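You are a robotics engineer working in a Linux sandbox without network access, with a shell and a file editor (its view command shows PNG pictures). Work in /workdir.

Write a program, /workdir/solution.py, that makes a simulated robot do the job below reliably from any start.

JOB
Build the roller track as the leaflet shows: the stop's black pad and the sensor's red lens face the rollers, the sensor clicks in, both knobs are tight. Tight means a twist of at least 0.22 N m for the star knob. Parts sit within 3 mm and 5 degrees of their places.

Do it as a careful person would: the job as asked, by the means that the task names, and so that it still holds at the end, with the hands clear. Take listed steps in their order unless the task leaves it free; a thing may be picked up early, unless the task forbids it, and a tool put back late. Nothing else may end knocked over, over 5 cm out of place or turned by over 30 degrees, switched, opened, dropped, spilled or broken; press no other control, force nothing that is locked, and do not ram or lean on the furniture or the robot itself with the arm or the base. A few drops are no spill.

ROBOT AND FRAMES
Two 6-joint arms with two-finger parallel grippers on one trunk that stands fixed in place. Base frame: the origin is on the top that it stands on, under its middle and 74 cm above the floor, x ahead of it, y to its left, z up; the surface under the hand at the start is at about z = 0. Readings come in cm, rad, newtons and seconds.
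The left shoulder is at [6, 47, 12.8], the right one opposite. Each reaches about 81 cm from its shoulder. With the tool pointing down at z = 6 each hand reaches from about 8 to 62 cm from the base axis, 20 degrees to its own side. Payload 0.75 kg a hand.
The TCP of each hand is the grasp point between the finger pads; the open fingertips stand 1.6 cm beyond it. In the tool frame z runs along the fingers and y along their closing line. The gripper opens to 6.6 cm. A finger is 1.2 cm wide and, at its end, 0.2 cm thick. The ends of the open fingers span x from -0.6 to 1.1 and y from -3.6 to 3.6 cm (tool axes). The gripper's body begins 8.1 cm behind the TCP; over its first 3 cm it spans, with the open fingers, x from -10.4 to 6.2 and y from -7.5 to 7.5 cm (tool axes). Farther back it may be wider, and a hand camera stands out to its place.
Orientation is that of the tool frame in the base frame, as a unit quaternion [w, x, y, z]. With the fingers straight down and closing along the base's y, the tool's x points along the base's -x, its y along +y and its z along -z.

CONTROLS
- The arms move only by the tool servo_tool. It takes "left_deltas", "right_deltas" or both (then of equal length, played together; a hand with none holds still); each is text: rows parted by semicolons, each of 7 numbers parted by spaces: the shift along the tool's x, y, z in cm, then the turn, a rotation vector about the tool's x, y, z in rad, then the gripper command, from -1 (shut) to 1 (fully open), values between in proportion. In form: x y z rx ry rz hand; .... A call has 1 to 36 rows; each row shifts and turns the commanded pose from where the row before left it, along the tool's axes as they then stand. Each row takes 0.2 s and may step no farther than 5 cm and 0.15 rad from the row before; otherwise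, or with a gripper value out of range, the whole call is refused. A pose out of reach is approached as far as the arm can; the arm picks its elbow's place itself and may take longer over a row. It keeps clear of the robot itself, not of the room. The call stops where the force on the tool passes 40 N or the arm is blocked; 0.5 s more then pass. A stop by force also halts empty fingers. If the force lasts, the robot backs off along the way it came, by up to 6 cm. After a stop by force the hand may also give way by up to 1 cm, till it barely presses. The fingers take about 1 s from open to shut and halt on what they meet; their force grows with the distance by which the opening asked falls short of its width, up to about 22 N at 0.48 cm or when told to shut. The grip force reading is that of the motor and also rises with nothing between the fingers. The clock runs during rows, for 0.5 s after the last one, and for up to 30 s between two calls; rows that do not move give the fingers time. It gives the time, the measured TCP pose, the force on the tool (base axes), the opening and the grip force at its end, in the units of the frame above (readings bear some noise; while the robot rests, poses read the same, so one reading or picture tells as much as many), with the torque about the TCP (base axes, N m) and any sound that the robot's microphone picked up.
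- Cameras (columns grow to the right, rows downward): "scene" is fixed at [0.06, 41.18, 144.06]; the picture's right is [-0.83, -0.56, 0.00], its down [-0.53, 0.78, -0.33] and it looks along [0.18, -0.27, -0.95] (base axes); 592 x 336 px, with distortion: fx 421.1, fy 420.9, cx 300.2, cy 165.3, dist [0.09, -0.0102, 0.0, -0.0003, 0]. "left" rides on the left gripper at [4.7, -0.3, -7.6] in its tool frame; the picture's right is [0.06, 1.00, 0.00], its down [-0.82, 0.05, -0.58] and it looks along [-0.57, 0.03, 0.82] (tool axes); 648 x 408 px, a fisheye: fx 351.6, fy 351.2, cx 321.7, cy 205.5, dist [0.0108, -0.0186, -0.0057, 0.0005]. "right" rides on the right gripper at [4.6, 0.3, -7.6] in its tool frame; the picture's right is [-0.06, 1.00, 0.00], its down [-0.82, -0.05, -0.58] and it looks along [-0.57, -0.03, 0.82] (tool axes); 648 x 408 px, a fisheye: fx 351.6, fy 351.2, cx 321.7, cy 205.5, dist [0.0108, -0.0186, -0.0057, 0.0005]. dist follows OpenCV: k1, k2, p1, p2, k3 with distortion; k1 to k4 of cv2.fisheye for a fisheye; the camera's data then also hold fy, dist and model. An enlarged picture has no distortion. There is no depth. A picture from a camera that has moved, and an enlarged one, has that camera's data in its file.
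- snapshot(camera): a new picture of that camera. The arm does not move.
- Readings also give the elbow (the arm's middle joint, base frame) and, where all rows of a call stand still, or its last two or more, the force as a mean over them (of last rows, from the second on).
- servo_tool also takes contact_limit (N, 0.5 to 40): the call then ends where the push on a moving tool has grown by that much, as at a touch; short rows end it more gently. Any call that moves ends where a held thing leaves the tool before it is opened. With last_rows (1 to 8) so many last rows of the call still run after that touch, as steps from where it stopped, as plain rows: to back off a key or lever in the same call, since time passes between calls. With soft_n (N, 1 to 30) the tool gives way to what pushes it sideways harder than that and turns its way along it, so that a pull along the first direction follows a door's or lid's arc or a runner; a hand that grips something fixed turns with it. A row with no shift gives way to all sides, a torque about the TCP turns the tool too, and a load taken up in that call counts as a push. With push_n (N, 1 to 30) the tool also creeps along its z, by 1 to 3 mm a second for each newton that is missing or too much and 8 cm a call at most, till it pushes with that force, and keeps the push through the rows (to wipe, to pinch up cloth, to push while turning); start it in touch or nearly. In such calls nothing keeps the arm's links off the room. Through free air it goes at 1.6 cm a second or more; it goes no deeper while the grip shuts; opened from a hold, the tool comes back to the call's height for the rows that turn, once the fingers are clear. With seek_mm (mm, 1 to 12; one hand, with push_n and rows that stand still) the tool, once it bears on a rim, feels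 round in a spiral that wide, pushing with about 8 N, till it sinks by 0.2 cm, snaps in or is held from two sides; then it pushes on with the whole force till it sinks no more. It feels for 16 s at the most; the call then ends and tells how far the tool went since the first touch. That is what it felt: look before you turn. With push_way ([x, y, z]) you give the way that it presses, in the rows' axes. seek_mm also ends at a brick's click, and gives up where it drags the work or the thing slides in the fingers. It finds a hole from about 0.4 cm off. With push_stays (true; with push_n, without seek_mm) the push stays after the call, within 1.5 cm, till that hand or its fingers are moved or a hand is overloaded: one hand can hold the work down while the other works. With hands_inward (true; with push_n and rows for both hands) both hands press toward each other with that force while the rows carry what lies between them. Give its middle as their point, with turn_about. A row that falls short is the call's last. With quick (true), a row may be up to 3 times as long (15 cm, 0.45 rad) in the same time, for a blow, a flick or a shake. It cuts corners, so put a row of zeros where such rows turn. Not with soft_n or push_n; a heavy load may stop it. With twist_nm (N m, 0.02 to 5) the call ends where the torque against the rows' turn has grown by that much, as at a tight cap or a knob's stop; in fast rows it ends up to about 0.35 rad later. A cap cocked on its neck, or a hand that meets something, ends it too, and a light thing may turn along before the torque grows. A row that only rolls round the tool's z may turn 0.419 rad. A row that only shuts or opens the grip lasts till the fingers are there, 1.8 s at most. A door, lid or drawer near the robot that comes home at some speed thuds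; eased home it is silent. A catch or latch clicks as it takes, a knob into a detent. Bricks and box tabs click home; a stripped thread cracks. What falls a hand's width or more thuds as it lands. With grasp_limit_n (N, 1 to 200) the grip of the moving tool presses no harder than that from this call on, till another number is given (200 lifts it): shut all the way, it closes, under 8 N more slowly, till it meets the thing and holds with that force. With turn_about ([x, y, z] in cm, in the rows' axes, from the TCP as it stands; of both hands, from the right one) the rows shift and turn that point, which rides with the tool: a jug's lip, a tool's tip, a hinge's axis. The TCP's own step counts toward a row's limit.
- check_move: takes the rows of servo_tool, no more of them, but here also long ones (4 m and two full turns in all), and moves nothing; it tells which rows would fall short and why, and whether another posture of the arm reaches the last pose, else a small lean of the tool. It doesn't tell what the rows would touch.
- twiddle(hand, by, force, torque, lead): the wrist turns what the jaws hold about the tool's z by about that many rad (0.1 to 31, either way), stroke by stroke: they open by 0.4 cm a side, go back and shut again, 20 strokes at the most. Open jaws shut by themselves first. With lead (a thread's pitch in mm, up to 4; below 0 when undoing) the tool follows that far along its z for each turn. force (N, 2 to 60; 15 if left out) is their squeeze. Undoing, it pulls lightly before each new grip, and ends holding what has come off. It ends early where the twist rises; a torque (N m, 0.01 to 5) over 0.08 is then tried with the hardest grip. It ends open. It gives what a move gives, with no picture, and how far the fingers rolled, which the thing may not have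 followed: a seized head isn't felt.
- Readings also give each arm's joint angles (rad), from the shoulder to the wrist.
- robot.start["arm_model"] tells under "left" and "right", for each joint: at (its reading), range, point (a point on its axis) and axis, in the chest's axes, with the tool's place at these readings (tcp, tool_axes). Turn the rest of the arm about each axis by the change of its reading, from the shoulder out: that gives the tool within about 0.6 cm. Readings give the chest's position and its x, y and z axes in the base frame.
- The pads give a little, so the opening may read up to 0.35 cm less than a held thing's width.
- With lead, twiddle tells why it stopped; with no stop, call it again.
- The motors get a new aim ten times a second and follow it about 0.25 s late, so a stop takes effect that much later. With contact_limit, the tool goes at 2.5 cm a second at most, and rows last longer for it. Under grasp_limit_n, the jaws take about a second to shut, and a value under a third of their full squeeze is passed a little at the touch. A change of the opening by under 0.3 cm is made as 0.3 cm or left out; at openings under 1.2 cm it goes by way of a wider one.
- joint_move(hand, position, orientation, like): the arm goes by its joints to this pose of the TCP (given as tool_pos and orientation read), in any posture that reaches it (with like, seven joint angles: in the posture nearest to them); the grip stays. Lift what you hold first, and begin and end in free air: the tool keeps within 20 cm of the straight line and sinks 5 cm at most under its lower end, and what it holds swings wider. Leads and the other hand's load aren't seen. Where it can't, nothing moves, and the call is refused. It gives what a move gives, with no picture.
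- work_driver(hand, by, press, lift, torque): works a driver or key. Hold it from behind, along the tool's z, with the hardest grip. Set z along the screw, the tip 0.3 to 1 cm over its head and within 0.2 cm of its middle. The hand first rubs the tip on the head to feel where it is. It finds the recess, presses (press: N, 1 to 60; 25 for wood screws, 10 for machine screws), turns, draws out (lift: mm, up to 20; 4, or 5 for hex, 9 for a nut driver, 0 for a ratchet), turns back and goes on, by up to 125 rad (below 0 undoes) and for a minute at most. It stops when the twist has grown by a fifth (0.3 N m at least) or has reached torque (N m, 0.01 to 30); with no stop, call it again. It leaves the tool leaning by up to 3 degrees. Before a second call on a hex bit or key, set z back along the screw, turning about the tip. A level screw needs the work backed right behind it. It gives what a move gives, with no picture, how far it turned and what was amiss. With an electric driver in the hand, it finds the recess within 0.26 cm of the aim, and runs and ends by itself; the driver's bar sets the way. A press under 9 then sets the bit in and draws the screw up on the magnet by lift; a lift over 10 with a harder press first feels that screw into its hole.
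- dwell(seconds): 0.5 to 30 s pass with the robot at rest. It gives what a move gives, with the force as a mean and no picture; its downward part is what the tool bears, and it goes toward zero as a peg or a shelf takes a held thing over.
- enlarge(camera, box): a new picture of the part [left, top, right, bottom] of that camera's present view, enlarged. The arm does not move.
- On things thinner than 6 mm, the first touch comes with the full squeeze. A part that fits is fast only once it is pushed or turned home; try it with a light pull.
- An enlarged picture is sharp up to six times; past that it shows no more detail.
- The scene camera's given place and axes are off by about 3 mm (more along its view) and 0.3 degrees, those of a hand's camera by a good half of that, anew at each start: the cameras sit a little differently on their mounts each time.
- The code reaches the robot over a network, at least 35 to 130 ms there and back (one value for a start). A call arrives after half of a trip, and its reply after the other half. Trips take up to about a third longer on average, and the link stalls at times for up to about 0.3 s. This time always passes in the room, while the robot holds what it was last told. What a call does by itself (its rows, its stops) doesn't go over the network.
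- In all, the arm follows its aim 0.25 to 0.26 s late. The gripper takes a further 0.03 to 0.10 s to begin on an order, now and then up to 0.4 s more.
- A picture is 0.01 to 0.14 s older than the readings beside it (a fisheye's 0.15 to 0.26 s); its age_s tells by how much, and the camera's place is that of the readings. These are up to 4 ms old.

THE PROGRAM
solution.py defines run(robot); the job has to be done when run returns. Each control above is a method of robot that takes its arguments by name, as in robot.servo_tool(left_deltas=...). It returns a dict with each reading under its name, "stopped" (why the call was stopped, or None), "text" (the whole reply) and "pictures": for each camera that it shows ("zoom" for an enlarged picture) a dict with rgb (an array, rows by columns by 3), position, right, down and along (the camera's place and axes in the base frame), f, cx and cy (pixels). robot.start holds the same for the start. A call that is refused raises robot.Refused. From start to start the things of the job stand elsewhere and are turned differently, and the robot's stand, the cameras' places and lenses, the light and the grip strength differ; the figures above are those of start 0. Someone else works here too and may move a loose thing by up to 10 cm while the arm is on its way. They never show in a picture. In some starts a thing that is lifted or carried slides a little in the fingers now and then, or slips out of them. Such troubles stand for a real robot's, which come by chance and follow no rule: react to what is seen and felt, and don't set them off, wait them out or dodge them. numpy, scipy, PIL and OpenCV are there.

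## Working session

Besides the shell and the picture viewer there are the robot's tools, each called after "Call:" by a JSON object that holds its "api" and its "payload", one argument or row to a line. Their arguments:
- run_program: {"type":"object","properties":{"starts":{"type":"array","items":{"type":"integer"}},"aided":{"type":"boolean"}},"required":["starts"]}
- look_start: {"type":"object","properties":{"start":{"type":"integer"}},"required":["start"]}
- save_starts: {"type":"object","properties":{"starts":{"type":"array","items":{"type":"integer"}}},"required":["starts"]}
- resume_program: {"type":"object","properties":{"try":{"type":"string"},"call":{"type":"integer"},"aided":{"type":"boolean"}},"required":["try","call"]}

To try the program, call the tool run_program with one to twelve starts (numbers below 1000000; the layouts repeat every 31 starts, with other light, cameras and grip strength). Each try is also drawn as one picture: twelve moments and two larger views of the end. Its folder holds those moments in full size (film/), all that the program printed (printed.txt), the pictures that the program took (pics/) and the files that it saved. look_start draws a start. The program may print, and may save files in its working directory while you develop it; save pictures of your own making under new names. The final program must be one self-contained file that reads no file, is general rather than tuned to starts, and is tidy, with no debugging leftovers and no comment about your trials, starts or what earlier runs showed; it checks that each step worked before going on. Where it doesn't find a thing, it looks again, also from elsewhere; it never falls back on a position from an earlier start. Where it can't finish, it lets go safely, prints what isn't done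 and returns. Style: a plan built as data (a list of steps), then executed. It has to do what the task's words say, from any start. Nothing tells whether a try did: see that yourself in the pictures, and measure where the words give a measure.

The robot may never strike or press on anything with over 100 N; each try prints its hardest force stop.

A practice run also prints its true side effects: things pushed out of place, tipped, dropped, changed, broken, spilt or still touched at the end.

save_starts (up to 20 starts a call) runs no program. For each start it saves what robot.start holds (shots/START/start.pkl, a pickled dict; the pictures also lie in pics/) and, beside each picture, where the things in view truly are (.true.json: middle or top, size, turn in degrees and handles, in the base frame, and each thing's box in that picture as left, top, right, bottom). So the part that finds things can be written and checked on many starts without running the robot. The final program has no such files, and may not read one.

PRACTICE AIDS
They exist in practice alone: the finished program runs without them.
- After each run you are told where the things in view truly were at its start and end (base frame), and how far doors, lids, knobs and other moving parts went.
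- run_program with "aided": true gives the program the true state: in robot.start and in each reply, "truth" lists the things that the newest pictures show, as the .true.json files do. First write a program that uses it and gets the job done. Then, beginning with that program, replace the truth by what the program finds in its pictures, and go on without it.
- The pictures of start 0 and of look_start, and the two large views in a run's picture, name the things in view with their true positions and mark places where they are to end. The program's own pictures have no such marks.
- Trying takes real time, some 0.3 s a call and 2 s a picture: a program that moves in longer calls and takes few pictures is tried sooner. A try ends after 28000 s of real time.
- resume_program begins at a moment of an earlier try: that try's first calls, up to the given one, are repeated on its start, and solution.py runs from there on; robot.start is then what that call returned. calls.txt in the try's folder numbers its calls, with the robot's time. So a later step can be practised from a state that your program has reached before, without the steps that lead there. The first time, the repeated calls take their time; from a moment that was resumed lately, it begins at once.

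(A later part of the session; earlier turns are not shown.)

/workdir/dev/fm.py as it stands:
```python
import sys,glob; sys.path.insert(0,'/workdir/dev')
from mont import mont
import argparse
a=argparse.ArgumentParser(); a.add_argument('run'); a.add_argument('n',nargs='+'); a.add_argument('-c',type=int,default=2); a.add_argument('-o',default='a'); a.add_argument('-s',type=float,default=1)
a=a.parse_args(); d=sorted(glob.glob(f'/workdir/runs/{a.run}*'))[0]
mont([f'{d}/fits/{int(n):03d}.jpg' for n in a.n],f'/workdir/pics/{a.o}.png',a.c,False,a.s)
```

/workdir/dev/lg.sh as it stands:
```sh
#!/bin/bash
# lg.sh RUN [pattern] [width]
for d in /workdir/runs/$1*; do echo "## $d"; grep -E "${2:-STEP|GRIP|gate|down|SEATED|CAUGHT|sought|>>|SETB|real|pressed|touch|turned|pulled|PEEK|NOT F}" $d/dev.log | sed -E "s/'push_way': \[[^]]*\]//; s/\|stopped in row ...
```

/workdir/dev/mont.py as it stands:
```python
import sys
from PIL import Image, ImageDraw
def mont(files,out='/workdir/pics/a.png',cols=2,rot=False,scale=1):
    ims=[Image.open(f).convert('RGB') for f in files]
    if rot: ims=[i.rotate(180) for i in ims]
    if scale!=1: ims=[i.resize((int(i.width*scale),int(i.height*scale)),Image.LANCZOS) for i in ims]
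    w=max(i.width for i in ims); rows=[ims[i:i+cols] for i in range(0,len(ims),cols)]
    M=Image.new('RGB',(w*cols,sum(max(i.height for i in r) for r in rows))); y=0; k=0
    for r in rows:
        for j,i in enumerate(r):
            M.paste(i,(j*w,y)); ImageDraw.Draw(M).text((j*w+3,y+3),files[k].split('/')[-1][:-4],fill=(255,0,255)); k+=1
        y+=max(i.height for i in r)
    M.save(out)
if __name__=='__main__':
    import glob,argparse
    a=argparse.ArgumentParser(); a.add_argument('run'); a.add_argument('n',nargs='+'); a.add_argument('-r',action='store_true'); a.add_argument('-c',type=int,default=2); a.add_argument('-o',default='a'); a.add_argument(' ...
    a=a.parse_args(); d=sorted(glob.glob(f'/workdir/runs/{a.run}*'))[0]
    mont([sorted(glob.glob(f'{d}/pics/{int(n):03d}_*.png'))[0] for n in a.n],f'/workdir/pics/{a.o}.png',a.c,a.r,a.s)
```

View /workdir/pics/a.png

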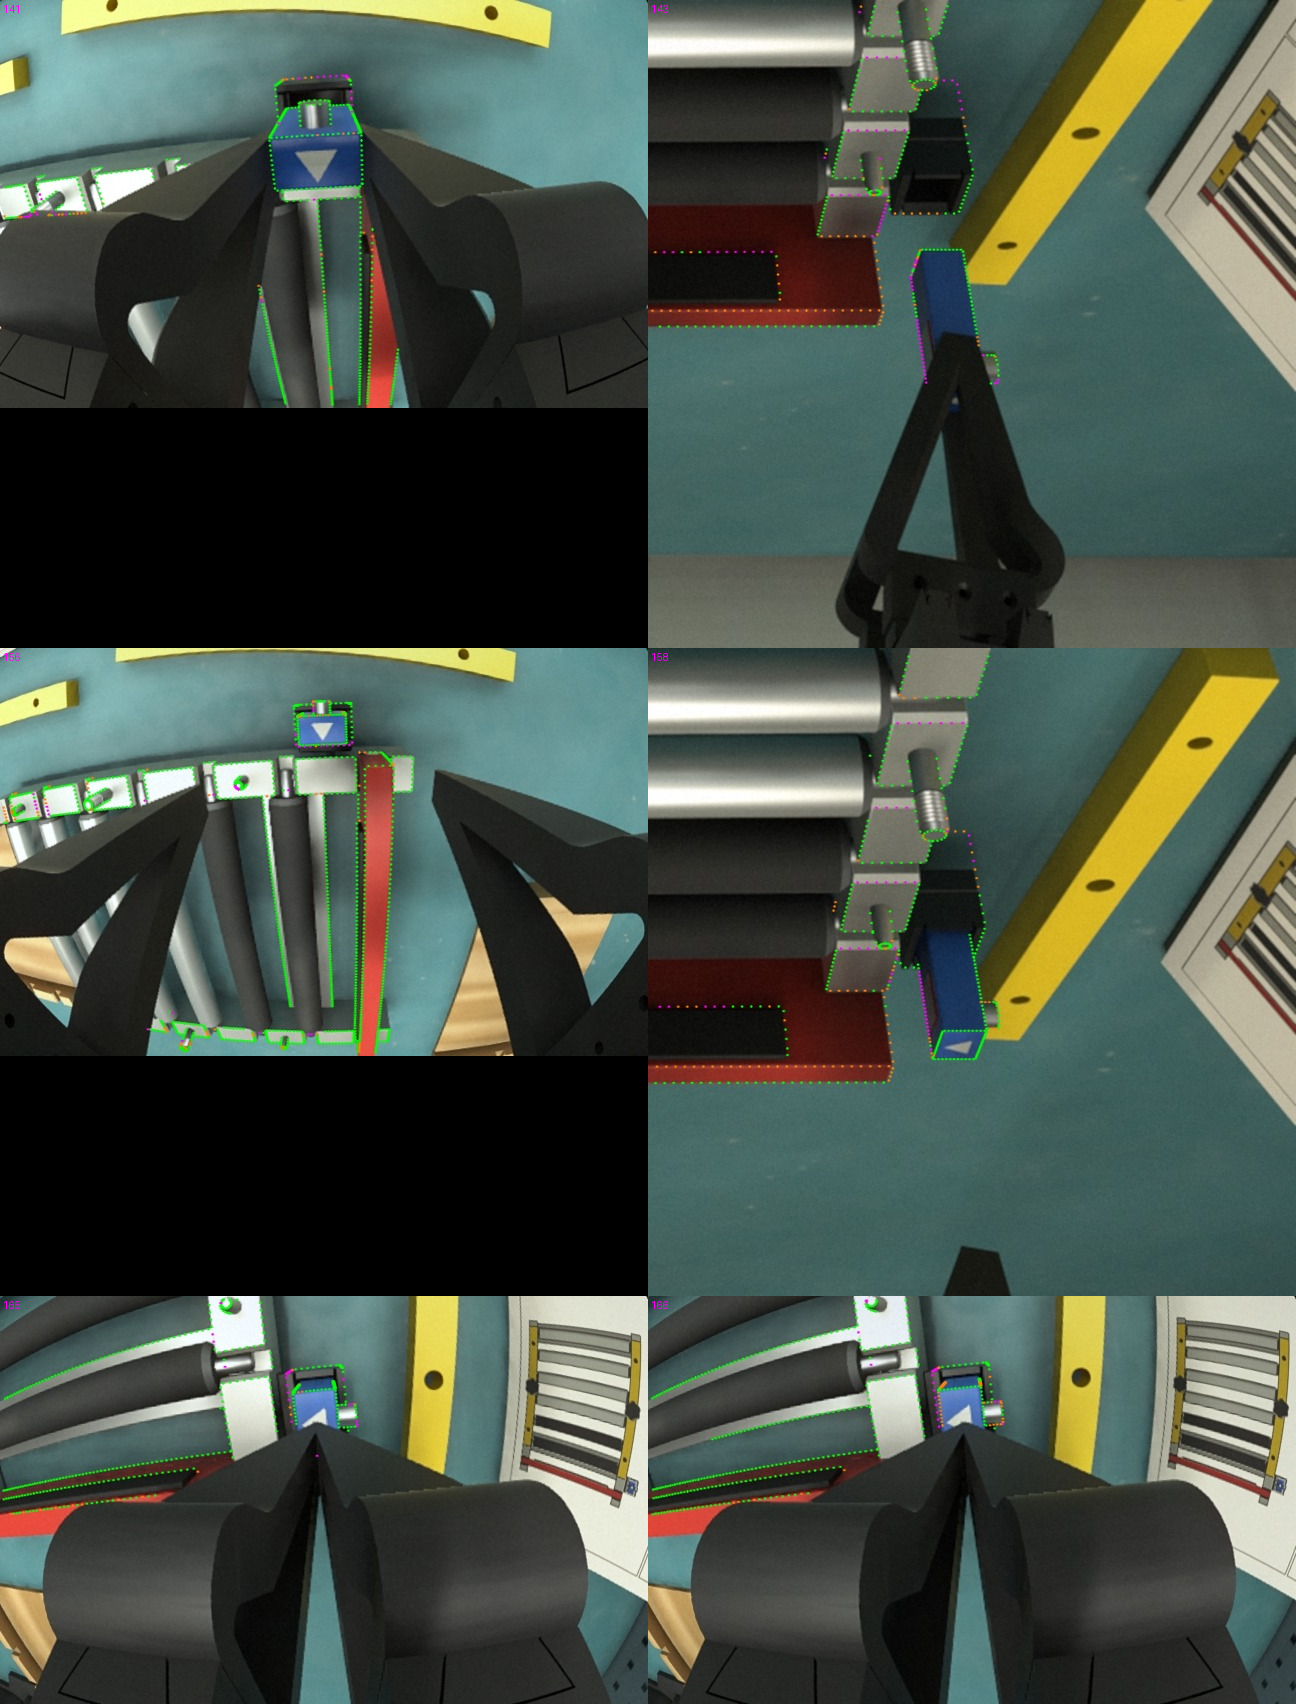

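```bash
cd /workdir && ls runs/026_start8 runs/026_start8/pics | tail -30; sed -n 470,515p runs/026_start8/calls.txt | cut -c1-200
```

```text
466_left.json
466_left.png
475_left.json
475_left.png
476_zoom.json
476_zoom.png
477_zoom.json
477_zoom.png
488_right.json
488_right.png
492_right.json
492_right.png
497_right.json
497_right.png
504_right.json
504_right.png
505_zoom.json
505_zoom.png
506_zoom.json
506_zoom.png
521_right.json
521_right.png
522_zoom.json
522_zoom.png
523_zoom.json
523_zoom.png
529_right.json
529_right.png
548_right.json
548_right.png
470 787.6 s dwell
471 787.6 s snapshot
472 787.7 s enlarge
473 787.7 s enlarge
474 792.1 s servo_tool
475 797.6 s servo_tool
476 803.0 s servo_tool
477 809.2 s servo_tool
478 810.2 s dwell
479 810.3 s snapshot
480 811.6 s servo_tool
481 812.7 s servo_tool
482 813.9 s servo_tool
483 815.0 s servo_tool
484 816.2 s servo_tool
485 817.4 s servo_tool
486 818.5 s servo_tool
487 819.7 s servo_tool
488 820.8 s servo_tool
489 822.0 s servo_tool
490 823.2 s servo_tool
491 824.3 s servo_tool
492 825.9 s servo_tool
493 827.6 s servo_tool
494 829.4 s servo_tool
495 830.7 s servo_tool
496 831.7 s dwell
497 831.8 s snapshot
498 833.0 s servo_tool
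499 834.0 s servo_tool
500 835.0 s servo_tool
501 835.9 s servo_tool
502 837.1 s servo_tool
503 838.2 s servo_tool
504 839.4 s servo_tool
505 840.5 s servo_tool
506 841.7 s servo_tool
507 842.9 s servo_tool
508 844.0 s servo_tool
509 845.2 s servo_tool
510 846.3 s servo_tool
511 847.5 s servo_tool
512 848.6 s servo_tool
513 849.8 s servo_tool
```

```bash
cd /workdir && dev/lg.sh 026 'STEP.* [1-9]$|SETB|CAUGHT|STRAY|real|NOT F|heard|SEATED' 150 | grep -v "SEATED? star"| head -150
```

```text
## /workdir/runs/026_start1
46|79 real 103s cpu 15s pics 22
76|133 SEATED? steel roller [0.03 0.   0.03] [-11.47   0.     3.37]
108|182 SEATED? steel roller [0.01 0.07 0.05] [-6.9  -0.07  3.39]
142|236 SEATED? steel roller [0.06 0.02 0.02] [-2.3  -0.02  3.4 ]
174|285 SEATED? steel roller [0.05 0.01 0.03] [ 2.3  -0.01  3.4 ]
207|330 SEATED? brake roller [0.02 0.03 0.03] [ 6.9  -0.03  3.4 ]
234|378 CAUGHT
245|392 SEATED? brake roller [0.04 0.09 0.04] [11.46  0.09  3.39]
286|459 SEATED? end stop [0.07 0.1  0.08] [16.37 -0.1   1.39]
347|562 SEATED? sensor [0.04 0.04 0.14] [13.74 14.14  2.32]
358|580   >> servo_tool {} None heard: snap
365|586 SEATED? sensor [0.03 0.03 0.13] [13.73 14.13  2.31]
375|616 SETBACK the guide rail is not where it was
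375|616 ==== STEP guide rail 1 on its pins 1
422|694 SEATED? guide rail [0.   0.04 0.08] [ 0.   11.4   4.15]
460|750 SEATED? guide rail [0.06 0.05 0.08] [ -0.06 -11.36   4.16]
698|1182 real 1406s cpu 92s pics 165
## /workdir/runs/026_start13
55|105 real 123s cpu 16s pics 25
86|150 STRAY steel roller 0.28 -> 0.82, 315.9 -> 555.8
86|150 SEATED? steel roller [0.04 0.03 0.03] [-11.46  -0.03   3.4 ]
118|202 SEATED? steel roller [0.01 0.1  0.03] [-6.91 -0.1   3.38]
153|254 SEATED? steel roller [0.02 0.02 0.04] [-2.3  -0.02  3.39]
186|304 SEATED? steel roller [0.04 0.01 0.04] [ 2.27 -0.01  3.39]
216|349 SEATED? brake roller [0.04 0.01 0.04] [ 6.9  -0.01  3.39]
247|396 SEATED? brake roller [0.06 0.05 0.06] [11.46 -0.05  3.37]
283|450 SEATED? end stop [0.2  0.02 0.14] [16.5   0.01  1.38]
304|490 CAUGHT
315|512 SEATED? sensor [0.01 0.09 0.15] [13.7  14.19  2.32]
327|535   >> servo_tool {} None heard: snap
334|541 STRAY sensor 0.69 -> 0.91, 347.3 -> 388.3
334|541 SEATED? sensor [0.05 0.17 0.08] [13.7  14.25  2.22]
367|590 SEATED? guide rail [0.   0.06 0.09] [-0.   11.38  4.17]
404|657 SEATED? guide rail [0.02 0.14 0.29] [  0.02 -11.42   4.32]
642|1083 real 1321s cpu 87s pics 157
## /workdir/runs/026_start15
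51|98 real 118s cpu 14s pics 24
82|148 SEATED? steel roller [0.04 0.02 0.01] [-11.5   -0.02   3.4 ]
113|198 SEATED? steel roller [0.03 0.08 0.02] [-6.87  0.08  3.39]
144|250 SEATED? steel roller [0.12 0.07 0.51] [-2.23  0.07  3.03]
144|250 SETBACK the steel roller does not lie in its place
144|250 ==== STEP steel roller in slot 3 1
156|276 SETBACK the steel roller is not where it was
156|276 ==== STEP steel roller in slot 3 2
215|385 SEATED? steel roller [0.05 0.05 0.01] [-2.27  0.05  3.39]
247|444 SEATED? steel roller [0.04 0.06 0.36] [2.34 0.06 3.24]
278|495 SEATED? brake roller [0.05 0.06 0.02] [ 6.94 -0.06  3.39]
312|555 SEATED? brake roller [0.06 0.   0.01] [11.55 -0.    3.41]
357|644 SEATED? end stop [0.1  0.01 0.14] [16.4   0.01  1.35]
416|746 SEATED? sensor [0.04 0.04 0.12] [13.74 14.07  2.31]
430|772   >> servo_tool {} None heard: snap
437|778 SEATED? sensor [0.04 0.04 0.12] [13.74 14.07  2.31]
473|832 SEATED? guide rail [0.04 0.07 0.03] [ 0.04 11.42  4.13]
502|890 CAUGHT
515|914 SEATED? guide rail [0.05 0.08 0.07] [ -0.04 -11.4    4.15]
771|1345 real 1660s cpu 102s pics 189
## /workdir/runs/026_start3
47|77 real 115s cpu 16s pics 23
79|129 SEATED? steel roller [0.04 0.01 0.1 ] [-11.5    0.01   3.33]
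109|167 SEATED? steel roller [0.03 0.02 0.04] [-6.89  0.02  3.37]
141|221 SEATED? steel roller [0.03 0.04 0.09] [-2.29  0.04  3.36]
173|276 SEATED? steel roller [0.05 0.13 0.15] [2.26 0.13 3.54]
204|320 SEATED? brake roller [0.04 0.02 0.02] [ 6.88 -0.02  3.39]
241|381 SEATED? brake roller [0.04 0.05 0.02] [11.49 -0.05  3.42]
277|433 SEATED? end stop [0.05 0.06 0.11] [16.29 -0.06  1.35]
350|564 CAUGHT
361|577 SEATED? sensor [0.03 0.02 0.11] [13.73 14.08  2.3 ]
373|599   >> servo_tool {} None heard: snap
380|605 SEATED? sensor [0.03 0.03 0.11] [13.73 14.08  2.3 ]
420|667 SEATED? guide rail [0.08 0.07 0.06] [-0.08 11.43  4.15]
456|724 SEATED? guide rail [0.06 0.04 0.03] [  0.06 -11.42   4.13]
646|1052 real 1353s cpu 88s pics 161
## /workdir/runs/026_start6
51|92 real 115s cpu 17s pics 23
86|152 SEATED? steel roller [0.07 0.03 0.04] [-11.55   0.03   3.4 ]
117|200 SEATED? steel roller [0.05 0.03 0.03] [-6.93  0.03  3.42]
154|252 SEATED? steel roller [0.03 0.   0.04] [-2.31  0.    3.39]
185|302 SEATED? steel roller [0.04 0.08 0.03] [2.33 0.08 3.39]
216|348 SEATED? brake roller [0.04 0.01 0.03] [6.87 0.01 3.4 ]
247|396 SEATED? brake roller [0.03 0.01 0.03] [11.51 -0.01  3.4 ]
287|452 SEATED? end stop [0.2  0.02 0.12] [16.48  0.01  1.4 ]
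351|560 SEATED? sensor [0.05 0.04 0.13] [13.75 14.14  2.31]
361|574   >> servo_tool {} None heard: snap
368|580 SEATED? sensor [0.03 0.03 0.12] [13.73 14.13  2.31]
403|635 SEATED? guide rail [0.06 0.04 0.08] [ 0.05 11.4   4.17]
438|695 SEATED? guide rail [0.05 0.05 0.1 ] [ -0.05 -11.39   4.19]
635|1046 real 1248s cpu 89s pics 156
## /workdir/runs/026_start7
79|161 real 171s cpu 22s pics 32
111|214 SEATED? steel roller [0.06 0.03 0.03] [-11.45   0.03   3.42]
143|268 SEATED? steel roller [0.05 0.03 0.01] [-6.89  0.03  3.39]
178|326 SEATED? steel roller [0.03 0.12 0.42] [-2.33  0.11  3.22]
211|382 SEATED? steel roller [0.02 0.08 0.43] [2.29 0.08 3.2 ]
233|421 CAUGHT
244|433 SEATED? brake roller [0.05 0.03 0.02] [ 6.85 -0.03  3.39]
301|558 SEATED? brake roller [0.04 0.07 0.03] [11.53  0.07  3.38]
337|608 SEATED? end stop [0.1  0.07 0.12] [16.35  0.06  1.36]
397|698 SEATED? sensor [0.04 0.03 0.13] [13.74 14.11  2.31]
408|713   >> servo_tool {} None heard: snap
415|720 SEATED? sensor [0.04 0.02 0.12] [13.74 14.1   2.3 ]
447|771 SEATED? guide rail [0.05 0.08 0.04] [ 0.05 11.45  4.13]
486|826 SEATED? guide rail [0.04 0.06 0.05] [  0.03 -11.4    4.13]
727|1244 real 1466s cpu 125s pics 176
## /workdir/runs/026_start8
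79|163 real 180s cpu 22s pics 32
110|205 SEATED? steel roller [0.01 0.02 0.13] [-11.5    0.02   3.34]
140|241 SEATED? steel roller [0.03 0.07 0.04] [-6.87 -0.07  3.37]
155|270 SETBACK the steel roller has slipped out
155|270 ==== STEP steel roller in slot 3 1
198|333 SEATED? steel roller [0.02 0.06 0.01] [-2.29 -0.06  3.41]
233|390 SEATED? steel roller [0.01 0.03 0.03] [2.29 0.03 3.42]
270|441 SEATED? brake roller [0.05 0.08 0.03] [ 6.95 -0.08  3.38]
308|499 SEATED? brake roller [0.06 0.05 0.01] [11.45 -0.05  3.41]
349|556 SEATED? end stop [0.14 0.09 0.14] [16.44 -0.09  1.34]
369|598 SETBACK the sensor does not come into a fit grasp
369|598 ==== STEP sensor clicked in 1
398|655 SETBACK the sensor has slipped out
398|655 ==== STEP sensor clicked in 2
462|773 CAUGHT
473|788 SEATED? sensor [0.06 0.03 0.12] [13.76 14.13  2.3 ]
493|828 SETBACK the sensor does not click in
493|828 ==== STEP sensor clicked in 3
493|828 SEATED? sensor [0.05 0.03 0.11] [13.75 14.13  2.3 ]
512|849 SETBACK servo_tool was refused: row 1 steps farther than a row can; nothing moved
512|849 ==== STEP sensor clicked in 4
513|850 SETBACK servo_tool was refused: row 1 steps farther than a row can; nothing moved
513|850 ==== STEP sensor clicked in 5
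513|850 SETBACK servo_tool was refused: row 1 steps farther than a row can; nothing moved
513|850 ==== STEP sensor clicked in 6
513|850 SETBACK servo_tool was refused: row 1 steps farther than a row can; nothing moved
513|850 ==== STEP sensor clicked in 7
513|850 SETBACK servo_tool was refused: row 1 steps farther than a row can; nothing moved
513|850 SETBACK servo_tool was refused: row 1 steps farther than a row can; nothing moved
513|850 ==== STEP hands clear 1
513|850 SETBACK servo_tool was refused: row 1 steps farther than a row can; nothing moved
513|850 ==== STEP hands clear 2
513|850 SETBACK servo_tool was refused: row 1 steps farther than a row can; nothing moved
513|850 ==== STEP hands clear 3
513|850 SETBACK servo_tool was refused: row 1 steps farther than a row can; nothing moved
513|850 ==== STEP hands clear 4
513|850 SETBACK servo_tool was refused: row 1 steps farther than a row can; nothing moved
513|850 ==== STEP hands clear 5
513|850 SETBACK servo_tool was refused: row 1 steps farther than a row can; nothing moved
513|850 ==== STEP hands clear 6
513|850 SETBACK servo_tool was refused: row 1 steps farther than a row can; nothing moved
513|850 ==== STEP hands clear 7
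513|850 SETBACK servo_tool was refused: row 1 steps farther than a row can; nothing moved
513|850 real 981s cpu 81s pics 133
## /workdir/runs/026_start9
```

```bash
cd /workdir && awk -F'|' '$1>=130 && $1<=215' runs/026_start15/dev.log | cut -c1-230 | grep -v sweep | head -90; echo; awk -F'|' '$1>=74 && $1<=86' runs/026_start13/dev.log | cut -c1-230; echo;  awk -F'|' '$1>=168 && $1<=178' runs/026_start7/dev.log | cut -c1-230
```

```text
132|234 fit#67  right  x1.6 steel roller m0.83 n135 d0.08/0.5 e[ 0.55 -0.07 -0.05] ; frame m0.96 n168 d0.09/0.2 e[ 0.51 -0.09 -0.  ]
132|234 fit#68  scene z x1.1 steel roller m0.87 n44 d0.11/0.4 e[ 0.46 -0.08  0.04] ; frame m0.97 n385 d0.03/0.1 e[ 0.51 -0.09 -0.01]
132|234 fit#69  left z x1.7 steel roller m0.76 n226 d0.24/0.3 e[ 0.57 -0.09  0.05] ; frame m0.76 n667 d0.23/0.2 e[ 0.5 -0.1 -0. ]
132|234 fit#70 w right  x1.6 steel roller m0.83 n133 d0.12/0.5 e[ 0.55 -0.07 -0.05] ; frame m0.96 n168 d0.09/0.2 e[ 0.51 -0.09 -0.  ]
132|234 fit#71 w scene z x1.1 steel roller m0.87 n44 d0.14/0.4 e[ 0.42 -0.08  0.05] ; frame m0.97 n385 d0.03/0.1 e[ 0.51 -0.09 -0.01]
132|234 fit#72 w left z x1.7 steel roller m0.76 n226 d0.24/0.3 e[ 0.57 -0.09  0.06] ; frame m0.76 n667 d0.23/0.2 e[ 0.5 -0.1 -0. ]
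132|234 stray? steel roller 0.79 -> 0.79, 708.0 -> 707.5
132|234 fit#73 w left z x1.6 steel roller m0.78 n226 d0.19/0.6 e[ 0.55 -0.07 -0.05] ; frame m0.75 n668 d0.22/0.2 e[ 0.51 -0.09 -0.  ]
132|234 fit#74 w scene z x1.9 steel roller m0.84 n44 d0.04/0.4 e[ 0.59 -0.11  0.01] ; frame m0.97 n386 d0.06/0.1 e[ 0.55 -0.05 -0.  ]
132|234 fit#75 w right  x2.2 steel roller m0.84 n134 d0.09/0.3 e[ 0.59 -0.08  0.03] ; frame m0.96 n168 d0.09/0.2 e[ 0.52 -0.07 -0.  ]
132|234 stray? steel roller 0.79 -> 0.81, 708.0 -> 709.5
132|234 inhand [0.15 0.   0.69] [126.85 127.39   0.35] sd [0.02 0.06 0.05 0.13 0.   0.15]
133|238 settled 0.12
134|240 gate 0.35 [-0.01 -0.02 -0.09  0.1   0.17 -0.13] [-0.9  2.1  0.3]
135|241 down [-0.08 -0.02  0.    0.05  0.05 -0.03] [1.6 0.7 9.6]
139|247 travel right [22.74 -0.93 12.93] routes [0.15] 2.07 2.50
144|250 fit#76  right  x1.1 steel roller m0.84 n114 d0.20/0.2 e[ 0.55 -0.09 -0.01] ; frame m0.94 n252 d0.06/0.1 e[ 0.51 -0.08 -0.  ]
144|250 fit#77  scene z x1.0 steel roller m0.81 n62 d0.12/0.2 e[ 0.55 -0.11 -0.18] ; frame m0.97 n416 d0.05/0.1 e[ 0.48 -0.06 -0.01]
144|250 fit#78  left z x3.7 steel roller m0.59 n117 d0.33/0.8 e[ 0.51 -0.13 -0.09] ; frame m0.76 n844 d0.05/0.0 e[ 0.48 -0.07 -0.01]
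144|250 fit#79 w right  x0.9 steel roller m0.85 n111 d0.31/0.1 e[ 0.55 -0.09 -0.01] ; frame m0.95 n252 d0.06/0.1 e[ 0.51 -0.08 -0.  ]
144|250 fit#80 w scene z x1.4 steel roller m0.82 n62 d0.26/0.1 e[ 0.67 -0.11 -0.27] ; frame m0.97 n416 d0.06/0.1 e[ 0.48 -0.06 -0.01]
144|250 fit#81 w left z x3.7 steel roller m0.60 n117 d0.34/0.8 e[ 0.51 -0.12 -0.08] ; frame m0.76 n844 d0.05/0.0 e[ 0.48 -0.07 -0.  ]
144|250 stray? steel roller 0.74 -> 0.74, 769.8 -> 770.6
144|250 fit#82 w left z x0.5 steel roller m0.87 n133 d0.20/0.1 e[ 0.55 -0.09 -0.01] ; frame m0.76 n843 d0.02/0.0 e[ 0.51 -0.08 -0.  ]
144|250 fit#83 w scene z x1.9 steel roller m0.82 n57 d0.23/0.0 e[0.64 0.06 0.09] ; frame m0.97 n416 d0.03/0.0 e[ 0.52 -0.09 -0.01]
144|250 fit#84 w right  x1.3 steel roller m0.78 n115 d0.07/0.0 e[ 0.59 -0.13  0.  ] ; frame m0.95 n252 d0.07/0.1 e[ 0.52 -0.09 -0.  ]
144|250 stray? steel roller 0.74 -> 0.83, 769.8 -> 807.0
144|250 SEATED? steel roller [0.12 0.07 0.51] [-2.23  0.07  3.03]
144|250 SETBACK the steel roller does not lie in its place
144|250 ==== STEP steel roller in slot 3 1
144|250 plan steel roller [('left', 48, '0', [23.0, -1.0]), ('left', 48, '0', [23.0, -1.0])]
144|250 travel right [ 33. -45.  22.] routes [0.5] 2.50 2.50
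145|259 travel left [22.88 -0.75 14.81] routes [0.5] 2.50 2.50
148|267 fit#85  left  x1.1 frame m0.95 n244 d0.06/0.1 e[ 0.5  -0.07 -0.01] ; steel roller m0.68 n101 d0.05/0.1 e[ 0.61 -0.15 -0.38]
148|267 shade 1.21
149|268 travel left [22.95 -0.76  6.61] routes [0.15] 2.50 1.61
152|272 fit#86  left  x1.9 frame m0.95 n209 d0.09/0.1 e[ 0.49 -0.08 -0.01] ; steel roller m0.60 n132 d0.09/0.0 e[ 0.6  -0.15 -0.37]
152|272 settled 0.10
154|275 settled 0.11
156|276 fit#87  left  x1.5 frame m0.92 n132 d0.04/0.1 e[ 0.49 -0.08 -0.  ] ; steel roller m0.47 n134 d0.05/0.1 e[ 0.6  -0.16 -0.37]
156|276 SETBACK the steel roller is not where it was
156|276 ==== STEP steel roller in slot 3 2
157|278 travel left [33. 45. 22.] routes [-1.39  0.15] 1.16 2.50
158|286 travel right [21.84 -4.03 22.9 ] routes [0.5] 2.50 2.50
161|292 shade 1.09
162|292 fit#88 no right z x0.9 steel roller m0.19 n215 d0.12/0.2 e[ 3.97 10.8  -1.19]
162|292 shade 1.18
162|292 fit#89 no right z x0.7 steel roller m0.13 n192 d0.08/0.2 e[ 4.94 21.96 -1.19]
162|292 shade 1.52
163|292 fit#90  right z x3.0 steel roller m0.67 n264 d2.20/5.6 e[ 0.59 -0.16  0.75]
163|292 travel right [28.32 -4.58 20.42] routes [0.5] 2.50 2.50
166|300 travel right [15.05 -2.44 15.28] routes [0.5] 2.50 2.50
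169|308 shade 1.44
170|308 fit#91 no right z x1.1 steel roller m0.54 n212 d0.84/2.0 e[ 3.09  0.34 -2.25]
170|308 shade 1.36
171|308 fit#92  right z x2.7 steel roller m0.66 n187 d1.54/7.4 e[-0.11 -0.76  2.25]
171|308 fit#93 no right z x2.7 steel roller m0.66 n187 d1.54/7.4 e[ 0.37 -0.21  0.91]
171|308 shade 1.48
171|308 fit#94 no right z x1.2 steel roller m0.58 n175 d0.90/1.4 e[ 7.59 -0.16 -0.75]
171|308 shade 1.47
172|308 fit#95  right z x1.5 steel roller m0.66 n175 d1.10/1.9 e[-2.41 -0.16  0.75]
172|308 travel right [ 33. -45.  22.] routes [0.5] 2.50 2.50
174|320 travel left [18.69  6.41 25.52] routes [0.5] 2.50 2.50
177|326 fit#96  left  x1.0 steel roller m0.67 n105 d0.34/0.5 e[-1.6  -0.07  0.03]
177|326 plan steel roller [('left', 49, '0', [21.0, -1.0]), ('left', 49, '0', [23.0, -1.0])]
177|326 travel left [20.44 -0.67 15.14] routes [0.5] 2.50 2.50
180|334 fit#97  left  x1.8 frame m0.90 n229 d0.05/0.1 e[ 0.47 -0.09 -0.  ] ; steel roller m0.71 n91 d0.63/0.3 e[-1.31 -0.08 -0.04]
180|334 fit#98 w left  x0.9 frame m0.90 n227 d0.05/0.1 e[ 0.47 -0.09 -0.  ] ; steel roller m0.69 n92 d0.77/0.3 e[-1.31 -0.08 -0.04]
180|334 stray? steel roller 0.71 -> 0.69, 140.9 -> 139.4
180|334 shade 0.80
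181|336 travel left [21.05 -0.69  6.88] routes [0.15] 2.50 1.61
184|339 fit#99  left  x1.7 frame m0.82 n208 d0.03/0.1 e[ 0.47 -0.09  0.  ] ; steel roller m0.77 n123 d0.18/0.3 e[-0.72 -0.1  -0.1 ]
184|339 fit#100 w left  x1.7 frame m0.83 n216 d0.03/0.1 e[ 0.47 -0.09  0.  ] ; steel roller m0.81 n130 d1.21/0.4 e[-0.72 -0.1  -0.1 ]
184|339 stray? steel roller 0.77 -> 0.81, 132.4 -> 143.6
184|339 settled 0.05
187|344 settled 0.11
189|345 fit#101  left  x1.1 frame m0.86 n143 d0.02/0.1 e[ 0.47 -0.1  -0.  ] ; steel roller m0.73 n125 d0.07/0.1 e[-0.61 -0.11  0.01]
189|345 fit#102 w left  x1.3 frame m0.86 n151 d0.02/0.1 e[ 0.47 -0.1  -0.  ] ; steel roller m0.79 n130 d1.15/0.1 e[-0.61 -0.11  0.01]
189|345 stray? steel roller 0.73 -> 0.79, 106.5 -> 118.6
190|348 GRIP steel roller 2.22 [-0.05 -0.08  0.15  0.19  0.02  0.04]
192|351 plan steel roller [('left', 196, '0', [22.0, -0.0]), ('left', 196, '0', [23.0, -1.0])]
192|351 travel left [23.07 -0.72  7.09] routes [-1.56 -1.2   0.15] 1.12 1.34
198|365 fit#103  left  x2.2 steel roller m0.82 n131 d0.56/0.9 e[ 1.43 -0.14  0.02] ; frame m0.95 n169 d0.05/0.1 e[ 0.47 -0.1  -0.  ]
198|365 fit#104  scene z x2.0 steel roller m0.80 n50 d0.33/1.0 e[ 0.88 -0.12  0.06] ; frame m0.97 n341 d0.03/0.1 e[ 0.45 -0.1  -0.  ]
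198|365 fit#105  right z x2.9 steel roller m0.93 n226 d0.13/0.6 e[ 0.54 -0.1   0.06] ; frame m0.86 n661 d0.20/0.2 e[ 0.46 -0.11 -0.  ]
198|365 inhand [1.39 0.01 0.67] [-127.3   126.63   -0.68] sd [0.02 0.05 0.04 0.13 0.   0.15]
198|365 plan steel roller [('left', 196, '0', [22.0, -1.0]), ('left', 196, '0', [23.0, -1.0])]
198|365 travel left [24.01 -0.75  7.1 ] routes [0.15] 0.99 1.34
203|369 fit#106  left  x1.0 steel roller m0.84 n130 d0.14/0.1 e[ 0.51 -0.11 -0.03] ; frame m0.95 n170 d0.03/0.0 e[ 0.47 -0.1   0.  ]
203|369 fit#107  scene z x0.8 steel roller m0.70 n51 d0.07/0.0 e[ 0.39 -0.11  0.05] ; frame m0.97 n351 d0.04/0.0 e[ 0.47 -0.07  0.  ]

74|138 fit#29  left  x1.0 steel roller m0.91 n121 d0.23/0.5 e[ 0.15  0.07 -0.12] ; frame m0.95 n67 d0.04/0.1 e[ 0.1  -0.05 -0.  ]
74|138 fit#30  scene z x0.6 steel roller m0.93 n43 d0.08/0.1 e[0.1  0.02 0.1 ] ; frame m0.95 n191 d0.04/0.1 e[ 0.11 -0.03 -0.  ]
74|138 fit#31  right z x2.2 steel roller m0.94 n178 d0.17/0.4 e[ 0.11 -0.03  0.09] ; frame m0.87 n311 d0.09/0.3 e[ 0.11 -0.04  0.  ]
74|138 inhand [0.26 0.   0.5 ] [-122.08 -122.65   10.04] sd [0.02 0.07 0.05 0.16 0.   0.15]
75|140 settled 0.13
76|141 gate 0.35 [ 0.01  0.02 -0.02 -0.07  0.02  0.2 ] [-0.7 -1.3  0.5]
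77|142 down [0.01 0.05 0.02 0.01 0.05 0.06] [0.1 0.6 4. ]
81|148 travel left [40.87  0.33 12.22] routes [0.5] 2.50 2.50
86|150 fit#32  left  x4.7 steel roller m0.69 n113 d1.39/0.8 e[ 0.12 -0.08 -0.01] ; frame m0.95 n163 d0.03/0.1 e[ 0.13 -0.05  0.  ]
86|150 fit#33  scene z x0.5 steel roller m0.16 n79 d0.04/0.2 e[ 0.02 -0.15  1.37] ; frame m0.97 n216 d0.01/0.0 e[ 0.12 -0.07 -0.  ]
86|150 fit#34  right z x1.5 steel roller m0.11 n226 d0.07/0.0 e[ 0.02 -0.14  1.37] ; frame m0.88 n347 d0.07/0.1 e[ 0.12 -0.07  0.  ]
86|150 fit#35 w left  x2.7 steel roller m0.87 n106 d2.11/2.6 e[ 0.12 -0.08 -0.01] ; frame m0.95 n175 d0.04/0.1 e[ 0.13 -0.05  0.  ]
86|150 fit#36 w scene z x1.3 steel roller m0.13 n68 d0.36/1.6 e[-0.18  1.24  1.65] ; frame m0.97 n222 d0.02/0.0 e[ 0.13 -0.07 -0.  ]
86|150 fit#37 w right z x2.2 steel roller m0.15 n229 d0.47/1.6 e[-0.18  1.24  1.65] ; frame m0.86 n357 d0.08/0.1 e[ 0.13 -0.07 -0.  ]
86|150 stray? steel roller 0.28 -> 0.33, 315.9 -> 352.2
86|150 fit#38 w right z x1.2 steel roller m0.83 n190 d0.44/0.4 e[ 0.12 -0.08 -0.01] ; frame m0.88 n361 d0.07/0.1 e[ 0.13 -0.05  0.  ]
86|150 fit#39 w scene z x2.2 steel roller m0.84 n71 d0.38/0.2 e[ 0.02 -0.44  0.19] ; frame m0.97 n234 d0.02/0.0 e[ 0.13 -0.06  0.  ]
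86|150 fit#40 w left  x0.9 steel roller m0.79 n105 d0.04/0.0 e[ 0.07 -0.1   0.02] ; frame m0.95 n174 d0.03/0.0 e[ 0.12 -0.07  0.  ]
86|150 stray? steel roller 0.28 -> 0.82, 315.9 -> 555.8
86|150 STRAY steel roller 0.28 -> 0.82, 315.9 -> 555.8
86|150 SEATED? steel roller [0.04 0.03 0.03] [-11.46  -0.03   3.4 ]
86|150 ==== STEP steel roller in slot 2 0
86|150 plan steel roller [('right', 146, '0', [29.0, -25.0]), ('right', 146, '0', [37.0, -1.0])]
86|150 travel left [33. 45. 22.] routes [0.5] 2.50 2.50

168|316 gate 0.35 [ 0.04  0.07 -0.01  0.01  0.07 -0.18] [-0.5  0.7  0. ]
169|317 down [-0.03  0.08 -0.01  0.04  0.14 -0.04] [0.8 0.2 7.9]
173|323 travel right [29.8  -3.62 12.73] routes [0.15] 1.71 2.50
178|326 fit#63  right  x1.2 steel roller m0.91 n115 d0.17/0.2 e[ 0.05 -0.15  0.02] ; frame m0.88 n262 d0.05/0.2 e[ 0.19 -0.15  0.01]
178|326 fit#64  scene z x0.7 steel roller m0.85 n36 d0.06/0.3 e[ 0.1  -0.11 -0.12] ; frame m0.96 n328 d0.02/0.0 e[ 0.22 -0.14  0.01]
178|326 fit#65  left z x2.4 steel roller m0.58 n116 d0.05/0.8 e[ 0.16 -0.11 -0.1 ] ; frame m0.78 n843 d0.06/0.1 e[ 0.22 -0.15  0.01]
178|326 fit#66 w right  x1.1 steel roller m0.92 n115 d0.20/0.4 e[ 0.05 -0.15  0.02] ; frame m0.88 n262 d0.05/0.2 e[ 0.19 -0.15  0.01]
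178|326 fit#67 w scene z x0.6 steel roller m0.85 n37 d0.07/0.5 e[ 0.11 -0.11 -0.15] ; frame m0.96 n328 d0.02/0.0 e[ 0.22 -0.14  0.01]
178|326 fit#68 w left z x2.2 steel roller m0.58 n116 d0.05/0.4 e[ 0.19 -0.11 -0.14] ; frame m0.78 n843 d0.06/0.1 e[ 0.22 -0.15  0.01]
178|326 stray? steel roller 0.76 -> 0.76, 722.5 -> 723.5
178|326 fit#69 w left z x2.9 steel roller m0.75 n255 d2.40/0.9 e[ 0.05 -0.15  0.02] ; frame m0.77 n802 d0.05/0.1 e[ 0.19 -0.15  0.01]
178|326 fit#70 w scene z x1.4 steel roller m0.36 n37 d0.08/1.2 e[-0.35  1.05  2.04] ; frame m0.96 n325 d0.05/0.1 e[ 0.17 -0.18  0.01]
178|326 fit#71 w right  x2.3 steel roller m0.36 n128 d0.19/0.8 e[-0.35  1.05  2.04] ; frame m0.87 n246 d0.06/0.1 e[ 0.17 -0.18  0.02]
178|326 stray? steel roller 0.76 -> 0.60, 722.5 -> 671.7
178|326 SEATED? steel roller [0.03 0.12 0.42] [-2.33  0.11  3.22]
178|326 ==== STEP steel roller in slot 4 0
178|326 plan steel roller [('right', 146, '0', [35.0, -41.0]), ('right', 146, '0', [30.0, -8.0])]
178|326 travel right [ 35.   -41.23  13.96] routes [0.5] 2.50 2.50
```

```bash
cd /workdir && python3 dev/fm.py 026_start15 76 78 82 87 90 101 -c 2 -o a; python3 dev/fm.py 026_start13 32 34 38 40 -c 2 -o b
```

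```text
(no output)
```

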